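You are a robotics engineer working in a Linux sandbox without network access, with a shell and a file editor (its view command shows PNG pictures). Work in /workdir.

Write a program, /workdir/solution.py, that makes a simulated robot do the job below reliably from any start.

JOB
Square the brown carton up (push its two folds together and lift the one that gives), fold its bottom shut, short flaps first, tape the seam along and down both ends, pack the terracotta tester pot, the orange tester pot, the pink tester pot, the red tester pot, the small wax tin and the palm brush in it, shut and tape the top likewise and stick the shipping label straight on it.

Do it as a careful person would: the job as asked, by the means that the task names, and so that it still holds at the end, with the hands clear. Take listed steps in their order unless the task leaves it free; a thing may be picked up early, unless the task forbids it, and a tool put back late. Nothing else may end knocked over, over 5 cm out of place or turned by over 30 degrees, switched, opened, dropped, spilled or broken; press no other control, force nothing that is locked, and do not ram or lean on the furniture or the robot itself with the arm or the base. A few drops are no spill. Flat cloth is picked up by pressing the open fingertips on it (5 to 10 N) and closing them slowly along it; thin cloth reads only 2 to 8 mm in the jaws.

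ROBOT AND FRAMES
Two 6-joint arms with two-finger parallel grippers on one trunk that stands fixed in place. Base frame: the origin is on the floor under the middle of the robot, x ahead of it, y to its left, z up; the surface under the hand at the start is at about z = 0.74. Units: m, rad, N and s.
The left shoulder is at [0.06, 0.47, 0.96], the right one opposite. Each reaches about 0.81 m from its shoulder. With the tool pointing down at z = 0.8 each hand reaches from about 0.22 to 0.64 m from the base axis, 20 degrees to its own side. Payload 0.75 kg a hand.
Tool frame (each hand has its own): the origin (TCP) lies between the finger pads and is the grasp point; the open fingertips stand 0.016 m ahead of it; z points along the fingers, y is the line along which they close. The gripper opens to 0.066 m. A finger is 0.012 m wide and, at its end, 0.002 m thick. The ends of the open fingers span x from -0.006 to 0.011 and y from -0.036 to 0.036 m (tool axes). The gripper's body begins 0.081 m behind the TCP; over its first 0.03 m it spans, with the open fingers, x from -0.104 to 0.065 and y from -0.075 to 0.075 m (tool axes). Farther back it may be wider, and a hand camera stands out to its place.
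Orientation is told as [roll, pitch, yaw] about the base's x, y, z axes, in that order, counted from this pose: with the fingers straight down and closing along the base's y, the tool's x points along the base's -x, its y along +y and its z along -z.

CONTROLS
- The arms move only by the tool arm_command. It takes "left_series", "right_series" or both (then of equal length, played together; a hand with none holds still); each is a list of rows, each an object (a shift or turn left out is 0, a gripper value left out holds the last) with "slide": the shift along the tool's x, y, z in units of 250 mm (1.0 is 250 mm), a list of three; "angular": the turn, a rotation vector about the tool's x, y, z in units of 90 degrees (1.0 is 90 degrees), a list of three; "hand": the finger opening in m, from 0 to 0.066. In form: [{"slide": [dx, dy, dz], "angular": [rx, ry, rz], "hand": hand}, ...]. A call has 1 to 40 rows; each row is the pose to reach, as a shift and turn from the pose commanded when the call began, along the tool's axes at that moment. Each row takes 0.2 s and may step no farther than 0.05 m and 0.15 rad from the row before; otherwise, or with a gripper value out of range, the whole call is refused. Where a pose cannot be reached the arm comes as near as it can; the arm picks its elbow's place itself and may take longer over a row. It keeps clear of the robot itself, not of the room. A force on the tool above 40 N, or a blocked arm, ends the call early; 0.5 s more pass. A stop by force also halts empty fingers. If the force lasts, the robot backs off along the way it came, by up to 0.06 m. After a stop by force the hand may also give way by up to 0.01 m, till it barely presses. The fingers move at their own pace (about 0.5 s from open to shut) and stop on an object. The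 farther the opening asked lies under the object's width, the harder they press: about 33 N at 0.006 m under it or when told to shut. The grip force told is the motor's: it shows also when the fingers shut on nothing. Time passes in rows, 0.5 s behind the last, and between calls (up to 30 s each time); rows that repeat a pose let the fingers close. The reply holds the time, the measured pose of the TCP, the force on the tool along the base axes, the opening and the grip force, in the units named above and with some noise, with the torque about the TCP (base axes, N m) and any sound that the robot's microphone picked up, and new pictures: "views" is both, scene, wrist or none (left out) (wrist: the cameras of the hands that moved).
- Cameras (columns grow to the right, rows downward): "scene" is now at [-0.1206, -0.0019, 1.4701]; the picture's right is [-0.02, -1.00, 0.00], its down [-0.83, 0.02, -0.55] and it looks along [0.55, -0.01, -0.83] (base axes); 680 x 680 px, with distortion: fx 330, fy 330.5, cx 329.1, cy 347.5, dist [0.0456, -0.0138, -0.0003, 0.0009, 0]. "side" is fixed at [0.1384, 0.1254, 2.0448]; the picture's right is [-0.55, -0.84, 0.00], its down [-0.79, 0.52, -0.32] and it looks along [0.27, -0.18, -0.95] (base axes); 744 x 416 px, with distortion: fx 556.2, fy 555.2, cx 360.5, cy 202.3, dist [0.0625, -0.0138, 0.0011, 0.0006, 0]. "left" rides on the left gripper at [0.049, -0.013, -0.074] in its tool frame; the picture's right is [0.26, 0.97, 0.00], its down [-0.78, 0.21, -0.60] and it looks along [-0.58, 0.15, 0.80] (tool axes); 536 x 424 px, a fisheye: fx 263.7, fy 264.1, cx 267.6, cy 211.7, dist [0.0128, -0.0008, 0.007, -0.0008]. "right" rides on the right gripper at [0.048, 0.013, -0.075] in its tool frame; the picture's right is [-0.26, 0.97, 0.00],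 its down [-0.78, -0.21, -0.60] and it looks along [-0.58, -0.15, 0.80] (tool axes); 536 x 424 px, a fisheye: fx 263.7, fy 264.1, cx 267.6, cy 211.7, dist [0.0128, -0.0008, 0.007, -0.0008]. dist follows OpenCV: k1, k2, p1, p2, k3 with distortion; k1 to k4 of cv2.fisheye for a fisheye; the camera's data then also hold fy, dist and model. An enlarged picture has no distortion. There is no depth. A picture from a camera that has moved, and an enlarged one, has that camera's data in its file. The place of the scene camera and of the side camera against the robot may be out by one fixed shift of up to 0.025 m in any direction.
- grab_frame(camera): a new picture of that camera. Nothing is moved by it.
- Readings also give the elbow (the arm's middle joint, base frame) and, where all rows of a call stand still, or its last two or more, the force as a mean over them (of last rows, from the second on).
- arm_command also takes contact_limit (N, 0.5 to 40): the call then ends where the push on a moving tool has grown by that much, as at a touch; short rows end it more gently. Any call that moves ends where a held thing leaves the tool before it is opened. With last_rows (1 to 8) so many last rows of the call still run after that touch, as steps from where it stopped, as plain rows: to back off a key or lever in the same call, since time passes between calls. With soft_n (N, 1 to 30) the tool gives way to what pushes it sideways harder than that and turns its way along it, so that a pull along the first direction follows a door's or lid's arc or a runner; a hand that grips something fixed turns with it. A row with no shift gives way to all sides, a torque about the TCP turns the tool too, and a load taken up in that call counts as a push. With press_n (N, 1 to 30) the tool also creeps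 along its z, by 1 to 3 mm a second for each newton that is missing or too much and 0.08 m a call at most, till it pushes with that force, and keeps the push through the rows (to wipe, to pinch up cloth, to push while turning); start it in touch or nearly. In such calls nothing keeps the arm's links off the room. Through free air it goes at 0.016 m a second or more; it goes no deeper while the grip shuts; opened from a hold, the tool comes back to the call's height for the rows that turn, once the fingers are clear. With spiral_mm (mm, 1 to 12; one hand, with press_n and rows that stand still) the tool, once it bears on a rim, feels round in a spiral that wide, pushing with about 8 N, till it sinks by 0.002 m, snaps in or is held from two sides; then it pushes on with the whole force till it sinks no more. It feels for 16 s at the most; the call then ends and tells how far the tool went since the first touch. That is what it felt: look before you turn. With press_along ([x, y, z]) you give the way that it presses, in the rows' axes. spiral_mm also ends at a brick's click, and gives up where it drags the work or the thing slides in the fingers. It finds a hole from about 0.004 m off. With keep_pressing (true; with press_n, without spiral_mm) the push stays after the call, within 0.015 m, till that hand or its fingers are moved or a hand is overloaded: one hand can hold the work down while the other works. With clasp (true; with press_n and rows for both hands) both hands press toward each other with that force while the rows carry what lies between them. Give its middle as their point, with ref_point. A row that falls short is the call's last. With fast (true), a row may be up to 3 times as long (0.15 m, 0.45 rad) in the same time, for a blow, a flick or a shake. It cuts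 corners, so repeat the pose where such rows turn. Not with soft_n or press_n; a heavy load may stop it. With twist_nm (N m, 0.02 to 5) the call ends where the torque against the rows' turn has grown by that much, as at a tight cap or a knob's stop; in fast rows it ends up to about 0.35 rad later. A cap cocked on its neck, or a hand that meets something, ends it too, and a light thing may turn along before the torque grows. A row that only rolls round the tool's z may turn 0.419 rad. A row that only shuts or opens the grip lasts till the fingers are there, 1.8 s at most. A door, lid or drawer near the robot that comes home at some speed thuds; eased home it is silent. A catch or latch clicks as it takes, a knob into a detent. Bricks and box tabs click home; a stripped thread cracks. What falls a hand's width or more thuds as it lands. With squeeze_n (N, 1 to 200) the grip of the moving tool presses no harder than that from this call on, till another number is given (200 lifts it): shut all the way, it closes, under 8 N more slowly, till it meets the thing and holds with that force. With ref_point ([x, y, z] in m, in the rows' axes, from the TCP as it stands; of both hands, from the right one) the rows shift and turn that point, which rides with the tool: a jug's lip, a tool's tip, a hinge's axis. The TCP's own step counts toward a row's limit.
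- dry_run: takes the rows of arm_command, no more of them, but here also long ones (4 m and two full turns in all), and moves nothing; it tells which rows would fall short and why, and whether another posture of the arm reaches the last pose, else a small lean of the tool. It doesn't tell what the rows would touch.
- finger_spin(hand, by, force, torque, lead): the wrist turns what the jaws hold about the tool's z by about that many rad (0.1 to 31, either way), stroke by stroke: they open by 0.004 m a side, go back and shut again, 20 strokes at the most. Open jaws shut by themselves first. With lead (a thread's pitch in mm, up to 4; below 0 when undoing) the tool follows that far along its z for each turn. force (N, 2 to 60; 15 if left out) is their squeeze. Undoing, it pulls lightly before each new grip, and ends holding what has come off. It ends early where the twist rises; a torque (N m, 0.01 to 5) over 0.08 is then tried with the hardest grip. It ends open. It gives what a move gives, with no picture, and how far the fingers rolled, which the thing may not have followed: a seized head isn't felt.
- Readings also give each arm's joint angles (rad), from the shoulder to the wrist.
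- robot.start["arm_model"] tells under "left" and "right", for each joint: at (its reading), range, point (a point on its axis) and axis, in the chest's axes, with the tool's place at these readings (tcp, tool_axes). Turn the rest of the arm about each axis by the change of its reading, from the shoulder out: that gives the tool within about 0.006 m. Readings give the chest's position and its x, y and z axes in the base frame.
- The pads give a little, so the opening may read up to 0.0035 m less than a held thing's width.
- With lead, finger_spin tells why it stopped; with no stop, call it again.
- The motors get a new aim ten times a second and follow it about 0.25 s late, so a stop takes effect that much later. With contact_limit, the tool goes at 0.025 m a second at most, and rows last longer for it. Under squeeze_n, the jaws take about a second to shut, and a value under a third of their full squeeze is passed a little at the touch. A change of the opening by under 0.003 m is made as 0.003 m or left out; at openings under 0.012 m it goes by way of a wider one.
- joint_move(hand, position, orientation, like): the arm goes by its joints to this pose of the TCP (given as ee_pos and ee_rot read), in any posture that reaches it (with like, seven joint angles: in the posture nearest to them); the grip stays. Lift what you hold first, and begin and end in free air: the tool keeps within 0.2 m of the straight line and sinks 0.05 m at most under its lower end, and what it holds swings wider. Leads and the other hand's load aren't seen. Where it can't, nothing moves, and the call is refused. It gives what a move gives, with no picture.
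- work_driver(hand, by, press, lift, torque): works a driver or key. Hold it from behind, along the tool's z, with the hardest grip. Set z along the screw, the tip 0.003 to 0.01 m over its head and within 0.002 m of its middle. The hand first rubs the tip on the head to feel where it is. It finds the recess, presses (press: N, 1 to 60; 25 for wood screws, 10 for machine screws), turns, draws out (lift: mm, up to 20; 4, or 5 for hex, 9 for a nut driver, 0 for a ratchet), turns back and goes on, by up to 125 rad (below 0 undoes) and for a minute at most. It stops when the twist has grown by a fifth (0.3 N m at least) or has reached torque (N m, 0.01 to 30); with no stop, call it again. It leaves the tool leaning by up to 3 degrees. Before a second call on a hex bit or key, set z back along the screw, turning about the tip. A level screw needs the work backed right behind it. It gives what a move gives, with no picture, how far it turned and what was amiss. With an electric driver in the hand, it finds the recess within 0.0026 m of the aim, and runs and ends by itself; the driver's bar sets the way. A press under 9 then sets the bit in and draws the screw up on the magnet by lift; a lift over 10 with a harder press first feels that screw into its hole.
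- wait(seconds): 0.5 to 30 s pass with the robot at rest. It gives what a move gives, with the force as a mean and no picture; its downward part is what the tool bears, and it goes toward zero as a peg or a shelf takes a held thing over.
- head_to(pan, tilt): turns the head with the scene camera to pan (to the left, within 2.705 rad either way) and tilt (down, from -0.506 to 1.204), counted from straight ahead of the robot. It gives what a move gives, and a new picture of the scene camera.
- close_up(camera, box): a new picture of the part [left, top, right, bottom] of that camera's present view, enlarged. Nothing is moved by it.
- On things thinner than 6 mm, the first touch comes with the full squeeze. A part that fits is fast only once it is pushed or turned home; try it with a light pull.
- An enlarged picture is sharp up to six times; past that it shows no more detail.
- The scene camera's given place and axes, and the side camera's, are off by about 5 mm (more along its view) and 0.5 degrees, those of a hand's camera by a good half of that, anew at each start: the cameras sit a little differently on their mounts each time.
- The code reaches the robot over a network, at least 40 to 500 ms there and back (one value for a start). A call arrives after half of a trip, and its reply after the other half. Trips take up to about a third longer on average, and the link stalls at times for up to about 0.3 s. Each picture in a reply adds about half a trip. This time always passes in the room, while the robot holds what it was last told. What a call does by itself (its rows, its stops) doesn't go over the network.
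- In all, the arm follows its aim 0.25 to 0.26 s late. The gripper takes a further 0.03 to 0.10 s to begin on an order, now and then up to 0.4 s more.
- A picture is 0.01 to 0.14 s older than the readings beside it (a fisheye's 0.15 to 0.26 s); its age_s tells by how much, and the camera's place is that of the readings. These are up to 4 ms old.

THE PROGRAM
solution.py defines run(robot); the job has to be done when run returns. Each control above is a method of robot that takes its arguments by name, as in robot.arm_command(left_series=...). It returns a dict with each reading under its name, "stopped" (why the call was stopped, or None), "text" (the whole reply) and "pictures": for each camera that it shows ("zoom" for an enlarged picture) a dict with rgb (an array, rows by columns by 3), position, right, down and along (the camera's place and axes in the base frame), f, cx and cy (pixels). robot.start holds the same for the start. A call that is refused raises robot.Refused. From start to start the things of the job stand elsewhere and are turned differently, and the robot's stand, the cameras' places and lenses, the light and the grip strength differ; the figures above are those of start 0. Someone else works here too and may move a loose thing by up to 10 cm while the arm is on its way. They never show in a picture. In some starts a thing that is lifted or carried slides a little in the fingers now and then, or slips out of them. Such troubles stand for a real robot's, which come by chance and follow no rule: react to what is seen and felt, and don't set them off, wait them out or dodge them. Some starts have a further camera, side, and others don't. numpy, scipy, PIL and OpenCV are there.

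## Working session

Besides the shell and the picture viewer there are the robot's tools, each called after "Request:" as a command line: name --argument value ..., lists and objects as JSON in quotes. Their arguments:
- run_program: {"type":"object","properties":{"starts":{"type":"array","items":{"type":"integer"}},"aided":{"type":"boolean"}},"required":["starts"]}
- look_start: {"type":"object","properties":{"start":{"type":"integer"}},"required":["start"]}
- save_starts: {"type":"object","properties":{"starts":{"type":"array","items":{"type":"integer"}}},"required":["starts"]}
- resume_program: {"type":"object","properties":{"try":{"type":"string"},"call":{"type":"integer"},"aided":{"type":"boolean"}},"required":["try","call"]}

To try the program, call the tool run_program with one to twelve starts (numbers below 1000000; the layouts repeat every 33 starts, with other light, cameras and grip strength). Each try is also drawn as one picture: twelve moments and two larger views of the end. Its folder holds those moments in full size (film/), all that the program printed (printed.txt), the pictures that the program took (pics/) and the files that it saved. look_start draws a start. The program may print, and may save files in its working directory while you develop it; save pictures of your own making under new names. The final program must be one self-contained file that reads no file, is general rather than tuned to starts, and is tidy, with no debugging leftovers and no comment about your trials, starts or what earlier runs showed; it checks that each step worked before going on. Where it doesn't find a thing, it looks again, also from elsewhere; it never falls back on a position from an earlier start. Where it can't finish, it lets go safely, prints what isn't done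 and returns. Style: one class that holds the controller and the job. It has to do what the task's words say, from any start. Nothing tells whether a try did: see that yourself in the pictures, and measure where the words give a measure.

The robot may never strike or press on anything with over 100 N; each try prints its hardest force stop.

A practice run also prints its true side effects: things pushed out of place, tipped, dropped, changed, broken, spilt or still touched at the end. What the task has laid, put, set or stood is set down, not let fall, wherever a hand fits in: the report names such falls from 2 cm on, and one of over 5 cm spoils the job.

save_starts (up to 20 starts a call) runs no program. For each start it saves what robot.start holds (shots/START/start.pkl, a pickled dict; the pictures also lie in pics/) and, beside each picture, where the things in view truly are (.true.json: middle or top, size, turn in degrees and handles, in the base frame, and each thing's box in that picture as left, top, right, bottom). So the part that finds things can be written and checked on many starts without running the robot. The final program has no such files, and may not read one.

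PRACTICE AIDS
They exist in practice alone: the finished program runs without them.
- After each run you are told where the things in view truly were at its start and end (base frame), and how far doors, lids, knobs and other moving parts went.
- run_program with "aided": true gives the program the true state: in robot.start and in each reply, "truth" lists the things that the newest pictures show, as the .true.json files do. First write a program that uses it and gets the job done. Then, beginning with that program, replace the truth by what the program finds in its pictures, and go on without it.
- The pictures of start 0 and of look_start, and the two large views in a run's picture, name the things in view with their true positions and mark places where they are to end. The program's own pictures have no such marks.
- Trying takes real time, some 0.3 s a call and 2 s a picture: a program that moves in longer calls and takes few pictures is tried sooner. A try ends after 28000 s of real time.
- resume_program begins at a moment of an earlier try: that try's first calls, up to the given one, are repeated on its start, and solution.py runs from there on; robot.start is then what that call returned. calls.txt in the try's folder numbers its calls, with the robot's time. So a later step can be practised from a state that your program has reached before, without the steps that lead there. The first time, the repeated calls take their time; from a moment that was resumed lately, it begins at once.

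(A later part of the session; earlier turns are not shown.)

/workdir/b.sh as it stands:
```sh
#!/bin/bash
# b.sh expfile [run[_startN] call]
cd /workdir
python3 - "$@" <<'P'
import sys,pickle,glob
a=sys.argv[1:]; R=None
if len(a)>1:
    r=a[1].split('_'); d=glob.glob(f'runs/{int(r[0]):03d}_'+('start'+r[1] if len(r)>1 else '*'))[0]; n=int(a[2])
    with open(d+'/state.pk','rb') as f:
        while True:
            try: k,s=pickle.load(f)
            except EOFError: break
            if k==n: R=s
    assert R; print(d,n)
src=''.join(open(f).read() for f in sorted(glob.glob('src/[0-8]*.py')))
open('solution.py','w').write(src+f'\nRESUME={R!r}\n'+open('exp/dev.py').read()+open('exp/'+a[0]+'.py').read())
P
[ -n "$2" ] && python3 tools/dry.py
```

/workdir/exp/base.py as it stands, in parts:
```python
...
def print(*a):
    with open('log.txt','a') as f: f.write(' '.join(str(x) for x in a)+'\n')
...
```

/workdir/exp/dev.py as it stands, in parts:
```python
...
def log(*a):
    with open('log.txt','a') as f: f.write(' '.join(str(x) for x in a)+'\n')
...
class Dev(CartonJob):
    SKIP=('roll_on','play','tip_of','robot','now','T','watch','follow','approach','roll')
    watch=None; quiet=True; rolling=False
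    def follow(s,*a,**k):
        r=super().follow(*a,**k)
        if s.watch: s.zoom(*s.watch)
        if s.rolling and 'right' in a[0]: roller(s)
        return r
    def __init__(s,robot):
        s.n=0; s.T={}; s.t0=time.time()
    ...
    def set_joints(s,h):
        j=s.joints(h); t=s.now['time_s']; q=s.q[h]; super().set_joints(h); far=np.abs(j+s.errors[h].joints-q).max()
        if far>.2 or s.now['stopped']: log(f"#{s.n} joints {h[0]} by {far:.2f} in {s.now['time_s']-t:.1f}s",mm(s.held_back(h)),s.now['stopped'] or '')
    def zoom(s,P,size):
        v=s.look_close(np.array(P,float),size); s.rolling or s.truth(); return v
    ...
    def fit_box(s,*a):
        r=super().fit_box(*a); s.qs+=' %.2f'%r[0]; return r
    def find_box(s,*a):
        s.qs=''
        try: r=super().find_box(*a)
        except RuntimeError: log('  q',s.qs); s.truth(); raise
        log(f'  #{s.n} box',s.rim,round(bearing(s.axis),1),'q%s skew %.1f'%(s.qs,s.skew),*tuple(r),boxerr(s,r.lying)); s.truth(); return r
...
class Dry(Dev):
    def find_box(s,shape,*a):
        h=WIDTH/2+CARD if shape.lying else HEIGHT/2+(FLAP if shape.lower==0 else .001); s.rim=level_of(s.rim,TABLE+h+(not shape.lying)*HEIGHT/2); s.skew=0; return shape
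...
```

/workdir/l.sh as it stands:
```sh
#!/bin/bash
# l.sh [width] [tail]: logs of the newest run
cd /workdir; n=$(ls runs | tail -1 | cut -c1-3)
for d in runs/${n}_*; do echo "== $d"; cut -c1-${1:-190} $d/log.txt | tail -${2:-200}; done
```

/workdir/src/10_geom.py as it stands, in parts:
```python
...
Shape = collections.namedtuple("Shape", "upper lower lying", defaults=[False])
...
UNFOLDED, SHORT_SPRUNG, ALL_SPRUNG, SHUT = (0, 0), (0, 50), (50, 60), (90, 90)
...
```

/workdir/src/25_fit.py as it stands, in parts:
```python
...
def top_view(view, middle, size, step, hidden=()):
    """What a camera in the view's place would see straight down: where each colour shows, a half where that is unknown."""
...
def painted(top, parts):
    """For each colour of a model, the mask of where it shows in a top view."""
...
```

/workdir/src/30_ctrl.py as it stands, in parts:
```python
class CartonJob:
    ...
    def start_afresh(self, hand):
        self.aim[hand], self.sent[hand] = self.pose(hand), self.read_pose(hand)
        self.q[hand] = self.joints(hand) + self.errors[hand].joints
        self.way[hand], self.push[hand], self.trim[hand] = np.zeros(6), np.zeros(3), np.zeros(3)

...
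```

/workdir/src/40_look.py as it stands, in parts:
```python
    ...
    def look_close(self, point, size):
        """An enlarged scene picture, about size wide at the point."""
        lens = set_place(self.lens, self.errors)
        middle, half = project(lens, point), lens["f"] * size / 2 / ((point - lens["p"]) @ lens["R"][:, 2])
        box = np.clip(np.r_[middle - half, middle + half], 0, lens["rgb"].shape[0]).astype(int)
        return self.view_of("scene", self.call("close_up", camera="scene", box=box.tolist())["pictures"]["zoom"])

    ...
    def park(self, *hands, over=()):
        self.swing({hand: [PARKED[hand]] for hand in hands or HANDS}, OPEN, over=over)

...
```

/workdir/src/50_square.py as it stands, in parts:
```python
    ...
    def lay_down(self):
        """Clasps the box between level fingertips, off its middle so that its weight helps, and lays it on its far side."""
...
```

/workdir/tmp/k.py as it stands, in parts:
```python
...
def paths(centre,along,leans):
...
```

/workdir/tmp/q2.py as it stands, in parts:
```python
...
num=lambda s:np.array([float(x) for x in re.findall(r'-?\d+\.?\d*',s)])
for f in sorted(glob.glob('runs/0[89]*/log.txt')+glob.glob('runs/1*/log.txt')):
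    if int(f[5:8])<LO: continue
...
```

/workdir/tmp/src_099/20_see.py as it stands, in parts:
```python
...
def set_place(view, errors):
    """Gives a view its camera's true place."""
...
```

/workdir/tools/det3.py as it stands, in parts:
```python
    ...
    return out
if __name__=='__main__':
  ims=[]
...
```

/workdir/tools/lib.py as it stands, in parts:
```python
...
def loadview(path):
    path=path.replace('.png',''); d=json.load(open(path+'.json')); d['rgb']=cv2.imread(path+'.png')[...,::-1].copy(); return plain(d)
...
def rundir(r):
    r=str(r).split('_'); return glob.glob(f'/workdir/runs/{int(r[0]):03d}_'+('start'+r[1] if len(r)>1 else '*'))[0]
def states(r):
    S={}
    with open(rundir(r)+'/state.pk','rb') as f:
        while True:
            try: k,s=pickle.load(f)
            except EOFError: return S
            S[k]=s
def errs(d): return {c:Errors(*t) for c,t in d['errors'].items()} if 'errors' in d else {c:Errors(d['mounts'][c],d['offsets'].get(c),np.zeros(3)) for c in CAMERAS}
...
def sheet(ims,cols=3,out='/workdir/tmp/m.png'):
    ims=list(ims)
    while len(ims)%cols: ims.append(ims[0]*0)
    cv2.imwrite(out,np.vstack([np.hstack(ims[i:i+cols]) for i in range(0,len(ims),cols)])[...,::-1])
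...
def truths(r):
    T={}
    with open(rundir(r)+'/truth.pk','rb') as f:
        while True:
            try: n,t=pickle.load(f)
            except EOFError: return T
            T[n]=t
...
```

```bash
cd /workdir; cat > exp/e85.py <<'P'
def script(b):
    b.start_afresh('left'); b.set_joints('left')
    b.find_box(Shape(SHUT,0)); b.quiet=False; b.watch=(b.rim-.05*Z,.6)
    sw=b.swing
    def swing(paths,*a,**k):
        for h in paths: sw({h:paths[h]},*a,**k); b.zoom(*b.watch)
    b.swing=swing
    b.lay_down(); b.watch=None; b.quiet=True; del b.swing; b.park(); b.find_box(Shape(UNFOLDED,90,True))
P
sed -i "s/SKIP=('roll_on',/SKIP=('swing','roll_on',/" exp/dev.py; ./b.sh e85 124_13 426
```

```text
runs/124_start13 426
DRY t=36 ok
```

Request:
resume_program --try "124_start13" --call 426 --aided true

```text
start 13: the program ran to its end; ended at 880 s after 25 calls; force stops 0; side effects: none; picture: runs/126_start13/film.png
truly, at the start (base frame, m): terracotta tester pot middle [0.391, 0.027, 0.766], turned 76.0 degrees; brown carton inside top [0.411, -0.214, 0.823], turned -103.0 degrees; orange tester pot middle [0.321, 0.031, 0.766], turned -10.0 degrees; pink tester pot middle [0.407, 0.108, 0.766], turned -172.0 degrees; red tester pot middle [0.545, -0.05, 0.766], turned -48.0 degrees; small wax tin middle [0.547, 0.117, 0.754], turned -179.0 degrees; palm brush middle [0.421, -0.045, 0.771], turned 142.0 degrees; shipping label middle [0.636, 0.055, 0.815], turned -97.0 degrees; brown carton left wall middle [0.461, -0.194, 0.748], turned to 2.0 degrees (shut 90.0, open 0.0); brown carton back wall middle [0.419, -0.38, 0.751], turned to 178.0 degrees (shut 90.0, open 0.0); brown carton front bottom flap middle [0.365, -0.204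, 0.742], turned to 0.0 degrees (shut 90.0, open 0.0); brown carton left bottom flap middle [0.375, -0.175, 0.748], turned to 0.0 degrees (shut 90.0, open 0.0); brown carton back bottom flap middle [0.33, -0.36, 0.751], turned to 0.0 degrees (shut 90.0, open 0.0); brown carton left top flap middle [0.546, -0.214, 0.748], turned to 0.0 degrees (shut 90.0, open 0.0); brown carton front top flap middle [0.543, -0.244, 0.742], turned to 0.0 degrees (shut 90.0, open 0.0); brown carton back top flap middle [0.508, -0.4, 0.751], turned to 0.0 degrees (shut 90.0, open 0.0)
truly, at the end (base frame, m): brown carton middle [0.461, -0.138, 0.905], turned -71.0 degrees; terracotta tester pot middle [0.391, 0.027, 0.766], turned 76.0 degrees; brown carton inside top [0.503, -0.123, 0.824], turned -71.0 degrees; orange tester pot middle [0.326, 0.109, 0.766], turned -16.0 degrees; pink tester pot middle [0.407, 0.108, 0.766], turned -172.0 degrees; red tester pot middle [0.49, 0.059, 0.766], turned -104.0 degrees; small wax tin middle [0.547, 0.117, 0.754], turned -179.0 degrees; palm brush middle [0.611, -0.062, 0.771], turned -175.0 degrees; shipping label middle [0.636, 0.055, 0.815], turned -97.0 degrees; brown carton right top flap middle [0.414, -0.273, 0.824], turned to 0.0 degrees (shut 90.0, open 0.0); brown carton front top flap middle [0.374, -0.167, 0.905], turned to 0.3 degrees (shut 90.0, open 0.0); red tape gun middle [0.507, -0.676, 0.769], turned -9.0 degrees; brown carton right wall middle [0.497, -0.246, 0.824], turned to 88.5 degrees (shut 90.0, open 0.0); spindle middle [0.415, -0.865, 0.808], turned -90.0 degrees; brown carton back top flap middle [0.375, -0.171, 0.743], turned to 1.3 degrees (shut 90.0, open 0.0); brown carton right bottom flap middle [0.528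, -0.192, 0.823], turned to 89.9 degrees (shut 90.0, open 0.0)
truly, parts that move: brown carton left wall turns from 90 (shut) to 0 (open) degrees: 2 at the start, 2 to 88.5 on the way, 88.5 at the end; brown carton back wall turns from 90 (shut) to 0 (open) degrees: 178 at the start, 91.5 to 178 on the way, 91.5 at the end; brown carton front bottom flap turns from 90 (shut) to 0 (open) degrees: 0 at the start, 0 to 90 on the way, 90 at the end; brown carton left bottom flap turns from 90 (shut) to 0 (open) degrees: 0 at the start, 0 to 90 on the way, 89.9 at the end; brown carton back bottom flap turns from 90 (shut) to 0 (open) degrees: 0 at the start, 0 to 90.3 on the way, 90.2 at the end; brown carton left top flap turns from 90 (shut) to 0 (open) degrees: 0 at the start, 0 to 0 on the way, -0 at the end; brown carton front top flap turns from 90 (shut) to 0 (open) degrees: 0 at the start, 0 to 0.3 on the way, 0.3 at the end; brown carton back top flap turns from 90 (shut) to 0 (open) degrees: 0 at the start, 0 to 3.3 on the way, 1.3 at the end
```

```bash
cd /workdir && ./l.sh 150 40
```

```text
== runs/126_start13
  #428 box [ 0.395 -0.184  0.922] -58.6 q 0.86 skew 4.0 (90, 90) 0 False err 1 -4 0 0.2 n4
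  @428 brown carton [0.327, -0.221, 0.871] y-59.0 t90 | Bb=90 Bt=3 Bw=92 Fb=90 Lb=90 Lw=88 Rb=90
#428 t=841 real=2 > lay_down
#429 t=845 l tip=[ 0.266 -0.083  0.981] d=[-1 -1  2] dR=[0 0 0] F=[ 2 -8 -1] o=24.5 g=0
  @431 brown carton [0.325, -0.222, 0.871] y-59.0 t90 | Bb=90 Bw=92 Fb=90 Lb=90 Lt=-0 Lw=88 Rb=90
#432 t=852 r tip=[ 0.426 -0.343  0.979] d=[0 1 0] dR=[0 0 0] F=[-9  2  0] o=24.0 g=0
  @434 brown carton [0.325, -0.222, 0.871] y-59.0 t90 | Bb=90 Fb=90 Lb=90 Lw=88 Rb=90 Rt=0 Rw=88
#435 t=854 l tip=[ 0.277 -0.1    0.879] d=[ 0 -1  0] dR=[0 0 0] F=[-4  5  3] o=24.5 g=0
#435 t=854 r tip=[ 0.416 -0.325  0.88 ] d=[0 2 1] dR=[0 0 0] F=[-8  1  3] o=24.0 g=0
  @436 brown carton [0.325, -0.222, 0.871] y-59.0 t90 | Fb=90 Lb=90 Lt=-0 Lw=88 Rb=90 Rt=0 Rw=88
#437 t=856 l tip=[ 0.284 -0.118  0.879] d=[-4 -2  0] dR=[ 0  0 -1] F=[-7 15  5] o=24.8 g=1
#437 t=856 r tip=[ 0.408 -0.31   0.878] d=[ 3  0 -1] dR=[ 0  0 -1] F=[ 13 -10  -6] o=24.0 g=1
  @438 brown carton [0.325, -0.225, 0.872] y-58.0 t90 | Fb=90 Lb=90 Lt=-0 Lw=88 Rb=90 Rt=0 Rw=88
#439 t=862 l tip=[ 0.422 -0.033  0.912] d=[2 1 2] dR=[0 0 0] F=[-8 12  4] o=24.5 g=0
#439 t=862 r tip=[ 0.489 -0.251  0.909] d=[ 2 -1 -2] dR=[ 0  0 -1] F=[-6 -9  2] o=24.3 g=0
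  @440 brown carton [0.443, -0.142, 0.932] y-72.0 t166 | Fb=90 Lb=90 Lt=-0 Lw=88 Rb=90 Rt=0 Rw=88
#441 t=864 l tip=[ 0.431 -0.031  0.885] d=[2 0 4] dR=[-1  0  0] F=[-8 12  6] o=24.8 g=1
#441 t=864 r tip=[ 0.499 -0.248  0.88 ] d=[ 3  0 -1] dR=[ 0  0 -1] F=[-6 -9  3] o=24.0 g=0
  @442 brown carton [0.458, -0.138, 0.906] y-72.0 t179 | Fb=90 Lb=90 Lt=-0 Lw=88 Rb=90 Rt=0 Rw=88
#443 t=866 l tip=[ 0.428 -0.005  0.881] d=[0 0 0] dR=[0 0 0] F=[ 7 -5 -8] o=24.5 g=0
#443 t=866 r tip=[ 0.509 -0.27   0.881] d=[1 0 1] dR=[0 0 0] F=[-10   1   4] o=24.0 g=0
  @444 brown carton [0.461, -0.138, 0.905] y-71.0 t180 | Fb=90 Lb=90 Lt=-0 Lw=88 Rb=90 Rt=0 Rw=88
#445 t=868 l tip=[0.425 0.01  0.98 ] d=[2 1 0] dR=[0 0 0] F=[ 6 -5 -4] o=24.5 g=0
#445 t=868 r tip=[ 0.514 -0.283  0.978] d=[ 1  1 -2] dR=[0 1 0] F=[ 0  0 -5] o=24.0 g=0
  @446 brown carton [0.461, -0.138, 0.905] y-71.0 t180 | Fb=90 Lb=90 Lt=-0 Lw=88 Rb=90 Rt=0 Rw=88
  #451 box [ 0.465 -0.143  0.823] -71.8 q 0.86 skew -3.2 (0, 0) 90 True err 4 2 0 -0.4 n4
  @451 brown carton [0.461, -0.138, 0.905] y-71.0 t180 | red tape gun [0.507, -0.676, 0.769] y-9.0 t0 | Bt=1 Ft=0 Rb=90 Rt=0 Rw=88
end #451 t=880 real=34
```

```bash
cd /workdir && cat src/20_see.py && sed -n 1,110p src/25_fit.py && cat tools/lib.py
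```

```text
# ---------------------------------------------------------------------- pictures
# A view is a picture's dict with two more entries: the camera's true place "p" and axes "R".

def project(view, points):
    c = (np.asarray(points, float) - view["p"]) @ view["R"]
    k, model = view.get("dist"), view.get("model")
    if model == "fisheye":
        r = np.hypot(c[..., 0], c[..., 1]) + 1e-12
        t = np.arctan2(r, c[..., 2])
        x, y = (c[..., i] / r * t * (1 + k[0] * t ** 2 + k[1] * t ** 4 + k[2] * t ** 6 + k[3] * t ** 8) for i in (0, 1))
    else:
        x, y = (c[..., i] / np.maximum(c[..., 2], 1e-4) for i in (0, 1))
        if model:
            r2 = np.minimum(x * x + y * y, 2.5)
            g = 1 + k[0] * r2 + k[1] * r2 ** 2 + k[4] * r2 ** 3
            x, y = x * g + 2 * k[2] * x * y + k[3] * (r2 + 2 * x * x), y * g + k[2] * (r2 + 2 * y * y) + 2 * k[3] * x * y
    return np.stack([view["cx"] + view["f"] * x, view["cy"] + view.get("fy", view["f"]) * y], axis=-1)


def sample(image, uv):
    """The image's values at pixel places, not-a-number outside it."""
    uv = np.asarray(uv, np.float32)
    flat = uv.reshape(-1, 2)
    flat = np.pad(flat, ((0, -len(flat) % 256), (0, 0))).reshape(-1, 256, 2)
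    values = cv2.remap(image, flat, None, cv2.INTER_LINEAR, borderValue=(np.nan,) * 4)
    return values.reshape(-1, *image.shape[2:])[:uv.size // 2].reshape(uv.shape[:-1] + image.shape[2:])


def level_grid(x0, x1, y0, y1, z, step):
    xs, ys = np.meshgrid(np.arange(x0, x1, step), np.arange(y0, y1, step), indexing="ij")
    return np.stack([xs, ys, np.full_like(xs, z)], axis=-1)


def smooth(view):
    if "smooth" not in view:
        view["smooth"] = cv2.GaussianBlur(view["rgb"].astype(np.float32), (0, 0), 0.7)
    return view["smooth"]


def edge_normals(view, points, along, outward):
    """Pixel places of points on edges, and the picture's directions across these edges."""
    uv = project(view, points)
    normals = (project(view, points + 0.001 * along) - uv)[:, ::-1] * [1, -1]
    normals /= np.linalg.norm(normals, axis=1, keepdims=True) + 1e-9
    side = np.einsum("ij,ij->i", project(view, points + 0.001 * outward) - uv, normals)
    return uv, normals * np.where(side < 0, -1, 1)[:, None]


def peaks(strength, steps):
    """For each row: where it is greatest, between the steps, and how great."""
    rows = np.arange(len(strength))
    best = np.clip(strength.argmax(axis=1), 2, strength.shape[1] - 3)
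    near = np.clip(strength[rows[:, None], best[:, None] + np.arange(-2, 3)], 0, None) ** 2 + 1e-9
    return (near * steps[best[:, None] + np.arange(-2, 3)]).sum(axis=1) / near.sum(axis=1), strength[rows, best]


def flat_outline():
    """Points round the flat carton: two that may show as its outline from behind, the one that does from before it, and the way out."""
    half, rim, rows = (LENGTH + WIDTH) / 2, HEIGHT / 2 + FLAP, []
    for side in (-1, 1):
        for d in np.r_[0.012 - half:-0.04:0.006, -0.016:half - 0.006:0.006]:
            long = (d, side * rim, CARD if d < -0.03 else FLAT_TOP)
            short = (d, side * (rim - 0.004), 2 * CARD + 0.035 * (d + half)) if d < -0.03 else long
            rows.append((long, short, (np.nan,) * 3, (0, side, 0)))
        for w in np.r_[-0.12:-0.058:0.006, -0.042:0.043:0.006, 0.06:0.121:0.006]:
            top = vec(side * (half - SLOT / 2 * (abs(w) > HEIGHT / 2)), w, FLAT_TOP if side > 0 else 2 * CARD)
            rows.append((top, top, top - 2 * CARD * Z, (side, 0, 0)))
    return np.array(rows).transpose(1, 0, 2)


def flat_edges(view, place, reach):
    """Matches the flat carton's outline: points in its own axes, the pixels found for them, the edges' normals."""
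    (long, short, foot, outward), axes, middle = flat_outline(), turn(Z, place[2]), level_of(place, TABLE)
    eye = (view["p"] - middle) @ axes
    beyond = [np.sum((edge - eye) * outward, axis=1, keepdims=True) / (eye[2] - edge[:, 2:]) for edge in (long, short)]
    own = np.where(beyond[0] < 0, foot, np.where(beyond[0] > beyond[1], long, short))
    sharp = np.isfinite(own[:, 2])
    own[~sharp] = long[~sharp]
    uv, normals = edge_normals(view, middle + own @ axes.T, np.cross(Z, outward) @ axes.T, outward @ axes.T)
    steps = np.arange(-reach - 2, reach + 2.01, 0.5)
    tone = sample(smooth(view), uv[:, None] + steps[None, :, None] * normals[:, None]) / view["table"]
    warm, light = tone[..., 0] - tone[..., 2], tone.sum(axis=-1)
    fall = np.nan_to_num(warm[:, :-4] - warm[:, 4:], nan=-1)
    fall[~(light[:, 4:] > 0.4 * light[:, :-4])] = -1
    across, strength = peaks(fall, steps[2:-2])
    good = (strength > 0.14) & (sharp | (reach > 12))
    return own[good], (uv + across[:, None] * normals)[good], normals[good]


def table_colour(view):
    """The bare table's colour: the commonest one on the part of it before the robot."""
    colours = sample(smooth(view), project(view, level_grid(0.25, 0.68, -0.72, 0.2, TABLE, 0.006))).reshape(-1, 3)
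    colours = colours[np.isfinite(colours).all(axis=1)]
    light = colours.sum(axis=1)
    colours = colours[light > 0.5 * np.median(light)]
    warm = (colours[:, 0] - colours[:, 2]) / (colours.sum(axis=1) + 20)
    return np.median(colours[warm < np.percentile(warm, 35)], axis=0)


def true_pose(hand, q, errors):
    p, R = arm_chain(hand, q + errors.joints)[:2]
    return p + errors.base, R


def corrected(hand, q, errors, p, R):
    """The true pose of something that rides on a hand and is read at a pose."""
    (read_p, read_R), (true_p, true_R) = arm_chain(hand, q)[:2], true_pose(hand, q, errors)
    return true_p + true_R @ read_R.T @ (p - read_p), true_R @ read_R.T @ R


def set_place(view, errors):
    """Gives a view its camera's true place."""
    camera = view["camera"]
    u, _, v = np.linalg.svd(np.array([view["right"], view["down"], view["along"]]).T)
    p, R = view["position"] + u @ v @ errors[camera].seat[:3], u @ v @ Rotation.from_rotvec(errors[camera].seat[3:]).as_matrix()
    view["p"], view["R"] = corrected(camera, view["q"], errors[camera], p, R) if camera in HANDS else (p, R)
    return view


def finger_edges(view, errors, reach):
    """Matches the ends of the open fingers in their hand's picture: tool points, pixels found, normals."""
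    own, along, outward = [], [], []
    for side in (-1, 1):
        corners = FINGER_END * [1, side, 1]
        for a, b, count in ((corners[0], corners[1], 8), (corners[2], corners[3], 4), (corners[3], corners[4], 8)):
            own += [a + t * (b - a) for t in np.linspace(0.15, 0.85, count)]
            along += [unit(b - a)] * count
            outward += [unit((a + b) / 2 - corners.mean(axis=0))] * count
    p, R = true_pose(view["camera"], view["q"], errors[view["camera"]])
    uv, normals = edge_normals(view, p + np.array(own) @ R.T, np.array(along) @ R.T, np.array(outward) @ R.T)
    steps = np.arange(-reach - 2, reach + 2.01, 0.5)
    light = sample(smooth(view), uv[:, None] + steps[None, :, None] * normals[:, None]).sum(axis=-1)
    across, strength = peaks(np.nan_to_num(light[:, 4:] - light[:, :-4]) * (light[:, :-4] < 200), steps[2:-2])
    good = strength > 70
    return np.array(own)[good], (uv + across[:, None] * normals)[good], normals[good]


def calibrate(views, place):
    """Fits the flat carton's place and the errors of the arms and the cameras to the carton's and the fingers' edges."""
    arm = [0.002, 0.002, 0.003] + [0.005] * 3 + [0.04, 0.01, 0.012, 0.07, 0.05, 0.06] + [0.004, 0.004, 0.002]
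    spread = np.array([0.03, 0.03, 3] + arm * 2 + [0.02] * 3 + [0.009] * 3)
    on_hands = [view for view in views if view["camera"] in HANDS]

    def unpack(x):
        errors = {camera: Errors(*np.split(part, (6, 12))) for camera, part in zip(CAMERAS, np.split(x[3:], (15, 30)))}
        for view in views:
            set_place(view, errors)
        return place + x[:3], errors

    def misses(x):
        at, errors = unpack(x)
        frames = [(level_of(at, TABLE), turn(Z, at[2]))] * len(views)
        frames += [true_pose(view["camera"], view["q"], errors[view["camera"]]) for view in on_hands]
        return [np.einsum("ij,ij->i", project(view, p + own @ R.T) - found, normals)
                for view, (p, R), (own, found, normals) in zip(views + on_hands, frames, matches)]

    def cost(x):
        miss = np.concatenate(misses(x)) / tolerance
        return np.r_[np.sign(miss) * tolerance * np.sqrt(np.log1p(miss ** 2)), 3 * x / spread]

    x = np.zeros(len(spread))
    for reach in (50, 35, 18, 8, 4):
        at, errors = unpack(x)
        matches = [flat_edges(view, at, reach) for view in views] + [finger_edges(view, errors, min(reach, 14)) for view in on_hands]
        tolerance = reach / (2 if reach > 20 else 4)
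        x = least_squares(cost, x, x_scale=spread, max_nfev=12).x
    if np.median([np.sum(np.abs(miss) < 1.5) for miss in misses(x)[:len(views)]]) < 60:
        raise RuntimeError("the cameras don't agree on the flat carton")
    return unpack(x)


# ---------------------------------------------------------------------- fitting models to pictures
# A model is a list of convex parts (points, colour); later parts cover earlier ones.

def cylinder(radius, low, high, middle=(0.0, 0.0)):
    return np.array([(middle[0] + radius * cos(a), middle[1] + radius * sin(a), z) for a in range(0, 360, 15) for z in (low, high)])


def cuboid(*spans):
    return np.array(list(itertools.product(*spans)))


def placed(parts, p, R):
    return [(p + points @ R.T, colour) for points, colour in parts]


def flat_parts(place):
    half, rim = (LENGTH + WIDTH) / 2, HEIGHT / 2 + FLAP
    layers = [cuboid((-half, -0.03), (-rim, rim), (0, 2 * CARD)), cuboid((-0.03, half), (-rim, rim), (CARD, FLAT_TOP))]
    return placed([(points, "card") for points in layers], level_of(place, TABLE), turn(Z, place[2]))


def carton_parts(skew, upper, lower):
    """Walls that lean by skew, and the flaps (near, right, far, left) at both ends, turned inward by their angles."""
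    corners = [vec(along * (LENGTH / 2 + CARD) + across * WIDTH / 2 * sin(skew), across * (WIDTH / 2 * cos(skew) + CARD), 0)
               for along, across in ((-1, -1), (1, -1), (1, 1), (-1, 1))]
    parts = []
    for a, b, *angles in zip(corners, corners[1:] + corners[:1], upper, lower):
        way = unit(b - a)
        inward = np.cross(Z, way)
        parts.append(np.array([corner + up * HEIGHT / 2 * Z for corner in (a, b) for up in (-1, 1)]))
        for up, angle in zip((1, -1), angles):
            out, under = up * Z * cos(angle) + inward * sin(angle), inward * cos(angle) - up * Z * sin(angle)
            parts.append(np.array([corner + up * HEIGHT / 2 * Z + CARD / 2 * (inward + side * under) + reach * out
                                   for corner in (a + 0.005 * way, b - 0.005 * way) for reach in (0, FLAP) for side in (-1, 1)]))
    return [(points, "card") for points in parts]


def thing_parts(name, place, eye):
    """A thing that stands at a place (x, y), or lies there with its top toward a heading (x, y, heading)."""
    thing = THINGS[name]
    parts = [(cylinder(*shape), colour) for *shape, colour in thing.rings]
    if len(place) == 2:
        return placed(parts, level_of(place, TABLE), np.eye(3))
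    foot = level_of(place, TABLE + thing.width / 2) - thing.height / 2 * heading(place[2])
    return placed(parts if (eye - foot) @ heading(place[2]) > 0 else parts[::-1], foot, turn(Z, place[2]) @ turn(Y, 90))


def gun_parts(roller, G):
    run = np.array([(x, y, z) for x, y in ((-0.057, 0.082), (-0.011, -0.005)) for z in (-0.024, 0.024)])
    return placed([(cuboid((-0.294, -0.169), (0.0245, 0.0445), (-0.016, 0.016)), "red"),
                   (np.r_[cylinder(ROLLER, -0.026, 0.026), cuboid((-0.0145,), (0.0245,), (-0.026, 0.026))], "any"), (run, "tape"),
                   (cylinder(ROLLER, -0.024, 0.024), "tape"), (cylinder(ROLLER, 0.026, 0.026), "black"),
                   (cylinder(0.054, -0.024, 0.024, GUN_ROLL), "tape"), (cylinder(0.038, 0.024, 0.024, GUN_ROLL), "red")], roller, G)


def label_parts(middle, yaw):
    return placed([(cuboid(*(np.outer(LABEL, (-0.5, 0.5))), (0,)), "paper")], middle, turn(Z, yaw))


def feeder_parts(place):
    middle = level_of(place, LABEL_LEVEL)
    return placed([(cuboid(*FEEDER), "dark")], middle, turn(Z, place[2])) + label_parts(middle, place[2])


def gun_pose(place):
    """The roller's middle and the axes of the gun that lies with the middle of its grip and its heading as given."""
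    G = turn(Z, place[2])
    return level_of(place, GUN_LEVEL) - G @ (GUN_GRIP * (1, 1, 0)), G


def arm_parts(hand, q, opening):
    """The hand and the links of an arm, a little larger than they are."""
    p, R, joints, _ = arm_chain(hand, q)
    parts = [cuboid(*(np.array(part) + (-0.006, 0.006))) for part in HAND_PARTS + HAND_STRUTS]
    parts += [np.r_[cuboid((-0.005, 0.014), side * (opening / 2 + vec(-0.004, 0.008)), (0.021,)),
                    cuboid((-0.033, 0.033), side * (opening / 2 + vec(-0.004, 0.032)), (-0.05, -0.085))] for side in (-1, 1)]
    ball = cuboid(*[(-0.042, 0.042)] * 3)
    links = [(np.r_[a + ball, b + ball], "any") for a, b in zip(joints[1:3], joints[2:4])]
    return placed([(points, "any") for points in parts], p, R) + links


def top_view(view, middle, size, step, hidden=()):
    """What a camera in the view's place would see straight down: where each colour shows, a half where that is unknown."""
    grid = level_grid(middle[0] - size / 2, middle[0] + size / 2, middle[1] - size / 2, middle[1] + size / 2, middle[2], step)
    corner = (view["p"] - grid[0, 0]) / step
    top = {"p": view["p"], "R": np.stack([Y, X, -Z], axis=1), "f": corner[2], "cx": corner[1], "cy": corner[0], "grid": grid, "step": step,
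           "view": view}
    tone = (sample(smooth(view), project(view, grid)) + 1) / view["table"]
    known = top["known"] = np.isfinite(tone[..., 0]) & ((grid - view["p"]) @ view["R"][:, 2] > 0)
    for mask in painted(top, hidden).values():
        known &= mask == 0
    tone = np.nan_to_num(tone, nan=1.0)
    total = tone.sum(axis=-1)
    light, warm, green = total / 3, (tone[..., 0] - tone[..., 2]) / total, (1.5 * tone[..., 1]) / total - 0.5
    bare = light[known & (np.abs(warm) < 0.05) & (light > 0.5) & (light < 1.5)]
    top["tones"] = np.stack([light / (np.percentile(bare, 70) if len(bare) > known.size / 20 else 1.0), warm, green], axis=-1)
    top["seen"] = {colour: np.where(known, cv2.inRange(top["tones"], *np.array(ranges, float).T) / 255, 0.5).astype(np.float32)
                   for colour, ranges in COLOURS.items()}
    return top


def painted(top, parts):
    """For each colour of a model, the mask of where it shows in a top view."""
    colours = sorted({colour for _, colour in parts})
    labels = np.zeros(top["known"].shape, np.uint8)
    for points, colour in parts:
        below = np.c_[points[:, :2], np.minimum(points[:, 2], top["p"][2] - 0.01)]
        outline = cv2.convexHull(np.clip(16 * project(top, below), -3e5, 3e5).astype(np.int32))
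import glob,json,pickle,sys,os,time
for f in sorted(glob.glob('/workdir/src/[0-8]*.py')): pass
exec(''.join(open(f).read() for f in sorted(glob.glob('/workdir/src/[0-8]*.py'))))
np.set_printoptions(precision=3,suppress=True,linewidth=170)
def plain(pic):
    v=dict(pic); v['p']=np.array(pic['position'],float); u,_,w=np.linalg.svd(np.array([pic['right'],pic['down'],pic['along']],float).T); v['R']=u@w; return v
def loadview(path):
    path=path.replace('.png',''); d=json.load(open(path+'.json')); d['rgb']=cv2.imread(path+'.png')[...,::-1].copy(); return plain(d)
def truth(s):
    T={}
    for f in sorted(glob.glob(f'/workdir/shots/{s}/pics/*.true.json')):
        for t in json.load(open(f))['things']: T[t['name'].replace('brown carton ','')]=t
    return T
def rundir(r):
    r=str(r).split('_'); return glob.glob(f'/workdir/runs/{int(r[0]):03d}_'+('start'+r[1] if len(r)>1 else '*'))[0]
def states(r):
    S={}
    with open(rundir(r)+'/state.pk','rb') as f:
        while True:
            try: k,s=pickle.load(f)
            except EOFError: return S
            S[k]=s
def errs(d): return {c:Errors(*t) for c,t in d['errors'].items()} if 'errors' in d else {c:Errors(d['mounts'][c],d['offsets'].get(c),np.zeros(3)) for c in CAMERAS}
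def runview(r,name,st,table=None):
    v=loadview(glob.glob(rundir(r)+f'/pics/*{name}*.png')[0]); v['camera']='scene'; v['q']=None
    set_place(v,errs(st)); v['table']=table if table is not None else table_colour(v); return v
def overlay(v,parts,mid,size,px=500,hidden=()):
    top=top_view(v,mid,size,size/px,hidden); im=np.nan_to_num(sample(v['rgb'].astype(np.float32),project(v,top['grid'])))
    im=(255*(im/255)**.75*np.where(top['known'],1,.6)[...,None]).astype(np.uint8)
    for c,m in painted(top,parts).items():
        e=(m-cv2.erode(m,np.ones((3,3))))>0; im[e]=(0,255,255) if c!='any' else (0,255,0)
    return np.ascontiguousarray(im[:px,:px][::-1,::-1])
def sheet(ims,cols=3,out='/workdir/tmp/m.png'):
    ims=list(ims)
    while len(ims)%cols: ims.append(ims[0]*0)
    cv2.imwrite(out,np.vstack([np.hstack(ims[i:i+cols]) for i in range(0,len(ims),cols)])[...,::-1])
def runtruth(r):
    T={}
    with open(rundir(r)+'/truth.pk','rb') as f:
        while True:
            try: n,t=pickle.load(f)
            except EOFError: return T
            for k,v in t.items(): T.setdefault(k,v)
def truths(r):
    T={}
    with open(rundir(r)+'/truth.pk','rb') as f:
        while True:
            try: n,t=pickle.load(f)
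            except EOFError: return T
            T[n]=t
NAMES={'terracotta pot':'terracotta tester pot','orange pot':'orange tester pot','pink pot':'pink tester pot','red pot':'red tester pot','wax tin':'small wax tin','palm brush':'palm brush'}
def surveyviews(r):
    d=rundir(r); s=int(d.split('start')[1]); st=pickle.load(open(f'/workdir/shots/{s}/start.pkl','rb')); V=[]
    z=sorted(glob.glob(d+'/pics/*zoom.png')); v=loadview(z[0]); v.update(camera='scene',q=None); V.append(v)
    for h in HANDS:
        p0,R0=arm_chain(h,np.delete(st[h+'_joint angles'],2)*JOINT_SIGN[h])[:2]; c=plain(st['pictures'][h])
        p0,R0=vec(*st[h+'_ee_pos']),Rotation.from_euler('xyz',st[h+'_ee_rot']).as_matrix()@TOOL_DOWN
        mR=R0.T@c['R']; mp=R0.T@(c['p']-p0)
        for f in [f for f in sorted(glob.glob(d+f'/pics/*_{h}.png')) if z[0]<f<z[1]]:
            v=loadview(f); R=v['R']@mR.T; v.update(camera=h,q=postures(h,v['p']-R@mp,R)[0]); V.append(v)
    return V
def trueflat(T):
    t=T['inside']; c=vec(*t['top'][:2],.74)+0.045*heading(t['yaw']+90)
    if 'brown carton' in T: c=vec(*T['brown carton']['centre'][:2],.74)
    yaw=t['yaw']; ax=[v['axis'] for k,v in T.items() if k.endswith('wall')]
    yaw=yaw+wrap(bearing(ax[0])+90-yaw,180); return vec(*(c+.08*heading(yaw))[:2],yaw)
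```

```bash
cd /workdir && sed -n 110,150p src/25_fit.py && cat > tools/shp.py <<'P'
from tools.lib import *
import re
def unevenness(top, parts):
    depths = []
    for points, colour in parts:
        middle = points.mean(axis=0)
        normal = np.linalg.svd(points - middle)[2][2]
        depths.append(np.where(painted(top, [(points, colour)])[colour], (middle - top["p"]) @ normal / ((top["grid"] - top["p"]) @ normal), np.inf))
    faces = np.where(np.isfinite(depths).any(axis=0) & (top["seen"]["card"] == 1), np.argmin(depths, axis=0), -1)
    light = np.log(top["tones"][..., 0])
    return np.concatenate([np.abs(light[faces == k] - np.median(light[faces == k])) for k in np.unique(faces[faces >= 0])]).mean()
class Off(CartonJob):
    def __init__(s): pass
    def arms(s): return []
    def look_close(s,*a): return s.v
def cases(r):
    d=rundir(r); S=states(r); T=truths(r); first=min(S)
    cl=[int(l.split()[0]) for l in open(d+'/calls.txt') if 'close_up' in l and int(l.split()[0])>first]
    z=sorted(glob.glob(d+'/pics/*zoom.png'),key=lambda f:int(os.path.basename(f).split('_')[0])); assert len(z)==len(cl),(len(z),len(cl))
    for l in open(d+'/log.txt'):
        m=re.match(r'  #(\d+) box',l)
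        if m:
            n=int(m[1]); yield n,z[cl.index(n)],pickle.loads(S[n]),T[n]
SH=[Shape(SHUT,0),Shape(UNFOLDED,90,True),Shape(UNFOLDED,90),Shape(UNFOLDED,0,True),Shape(UNFOLDED,0),Shape(SHUT,90)]
if __name__=='__main__':
  for r in sys.argv[1:]:
    last=None
    for n,f,st,T in cases(r):
        b=Off(); b.__dict__.update(st); v=loadview(f); v.update(camera='scene',q=None,table=st['tables']['scene']); b.v=set_place(v,errs(st))
        c=T.get('brown carton',{}); key=(c.get('tilt'),round(c.get('centre',[0,0,0])[2],2),sum(round(t['now']/90) for k,t in T.items() if 'flap' in k)>1)
        if key==last and not r.startswith('124'): continue
        last=key; out=[]
        for sh in SH:
            q,_,rim,ax,sk,parts=b.fit_box(sh,.8)
            out.append('%.2f/%.3f'%(q,unevenness(top_view(v,rim,.5,.002),parts)))
        print(r,n,key,*out,flush=True)
P
time PYTHONPATH=. python3 tools/shp.py 124_13 102_7
```

```text
        outline = cv2.convexHull(np.clip(16 * project(top, below), -3e5, 3e5).astype(np.int32))
        cv2.fillConvexPoly(labels, outline, colours.index(colour) + 1, shift=4)
    return {colour: (labels == k + 1).astype(np.float32) for k, colour in enumerate(colours)}


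def widened(top, mask):
    return cv2.dilate(mask, np.ones((2 * int(0.012 / top["step"]) + 1,) * 2))


def weighted(top, parts, known=1.0):
    """For each telling colour of a model, weights that set where it should show against a band round that."""
    masks = painted(top, parts)
    telling, weights = 1 - masks.pop("any", 0), {}
    area = max(sum(np.sum(mask * known) for mask in masks.values()), sum(mask.sum() for mask in masks.values()) / 3, 1)
    for colour, mask in masks.items():
        inside, band = known * mask, known * (telling * widened(top, mask) - mask)
        weights[colour] = (inside - band * inside.sum() / (band.sum() + 1)) / area
    return weights


def agreement(top, parts):
    """How well the visible part of a model agrees with a top view: 1 at best, 0 where nothing stands out."""
    return sum(np.sum(top["seen"][colour] * weight) for colour, weight in weighted(top, parts, top["known"]).items())


def search(top, model, guesses, on_table=False):
    """Shifts each guess (x and y first) to where it agrees best with a top view; gives the best score and its guess."""
    def spread(colour, weight):
        return cv2.filter2D(top["seen"][colour], -1, weight, anchor=anchor[::-1].tolist(), borderType=cv2.BORDER_REPLICATE)

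    found = []
    for guess in guesses:
        anchor = np.round((guess[:2] - top["grid"][0, 0, :2]) / top["step"]).astype(int)
        score = sum(spread(*entry) for entry in weighted(top, model(guess)).items())
        if on_table:
            shape = sum(painted(top, model(guess)).values())
            band = widened(top, shape) - shape
            score *= np.minimum(spread("table", band / band.sum()) / 0.6, 1)
        found.append((score.max(), np.r_[top["grid"].reshape(-1, 3)[score.argmax(), :2], guess[2:]]))
    return max(found, key=lambda entry: entry[0])
Traceback (most recent call last):
  File "/workdir/tools/shp.py", line 1, in <module>
    from tools.lib import *
  File "/workdir/tools/lib.py", line 3, in <module>
    exec(''.join(open(f).read() for f in sorted(glob.glob('/workdir/src/[0-8]*.py'))))
    ~~~~^^^^^^^^^^^^^^^^^^^^^^^^^^^^^^^^^^^^^^^^^^^^^^^^^^^^^^^^^^^^^^^^^^^^^^^^^^^^^^
  File "<string>", line 6, in <module>
ModuleNotFoundError: No module named 'cv2'

real	0m0.077s
user	0m0.068s
sys	0m0.008s
```

```bash
cd /workdir && time PYTHONPATH=.:$PYTHONPATH python3 tools/shp.py 124_13 102_7
```

```text
124_13 427 (90, 0.87, True) 0.86/0.061 0.85/0.060 0.85/0.049 0.64/0.083 0.53/0.086 0.14/0.046
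124_13 445 (90, 0.87, True) 0.90/0.055 0.89/0.055 0.89/0.047 0.58/0.067 0.68/0.065 0.21/0.049
124_13 465 (180, 0.91, False) 0.81/0.094 0.85/0.084 0.82/0.105 0.80/0.130 0.63/0.114 0.27/0.087
124_13 480 (90, 0.79, True) 0.85/0.128 0.84/0.138 0.87/0.124 0.78/0.141 0.66/0.162 0.22/0.148
124_13 494 (90, 0.79, False) 0.84/0.117 0.86/0.123 0.92/0.112 0.71/0.139 0.74/0.128 0.25/0.144
124_13 503 (90, 0.79, False) 0.84/0.117 0.86/0.124 0.92/0.112 0.68/0.147 0.69/0.128 0.21/0.142
124_13 518 (90, 0.79, False) 0.92/0.126 0.92/0.138 0.94/0.118 0.83/0.133 0.53/0.140 0.21/0.152
102_7 163 (0, 0.74, False) 0.57/0.098 0.39/0.088 0.64/0.093 0.90/0.060 0.75/0.087 0.25/0.084
102_7 177 (90, 0.87, False) 0.25/0.123 0.23/0.129 0.43/0.110 0.54/0.134 0.88/0.089 0.19/0.130
102_7 202 (90, 0.87, True) 0.77/0.101 0.72/0.139 0.71/0.089 0.52/0.145 0.51/0.096 0.37/0.137
102_7 293 (180, 0.91, False) 0.89/0.081 0.97/0.073 0.93/0.087 0.79/0.092 0.82/0.105 0.26/0.093
102_7 307 (90, 0.79, False) 0.94/0.124 0.93/0.128 0.97/0.115 0.61/0.141 0.68/0.135 0.20/0.126
102_7 636 (90, 0.79, True) 0.52/0.143 0.62/0.172 0.59/0.124 0.41/0.163 0.50/0.145 0.76/0.107
real	0m26.747s
user	0m26.327s
sys	0m0.507s
```

```bash
cd /workdir && cat > tmp/v.py <<'P'
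from tools.shp import *
ims=[]
for r,ns in (('124_13',(445,465,480,518)),('102_7',(163,177,293,307)),('102_8',None),('102_11',None)):
    last=None;k=0
    for n,f,st,T in cases(r):
        c=T.get('brown carton',{}); key=(c.get('tilt'),round(c.get('centre',[0,0,0])[2],2),sum(round(t['now']/90) for k_,t in T.items() if 'flap' in k_)>1)
        if ns and n in ns or not ns and key!=last and key[1] in(.91,.79,.9) and k<2:
            im=cv2.resize(cv2.imread(f)[...,::-1],(300,300)); cv2.putText(im,f'{r} {n}',(5,15),0,.5,(0,255,0)); ims.append(im); k+=1
        last=key
sheet(ims,4)
P
PYTHONPATH=.:$PYTHONPATH python3 tmp/v.py
```

```text
(no output)
```

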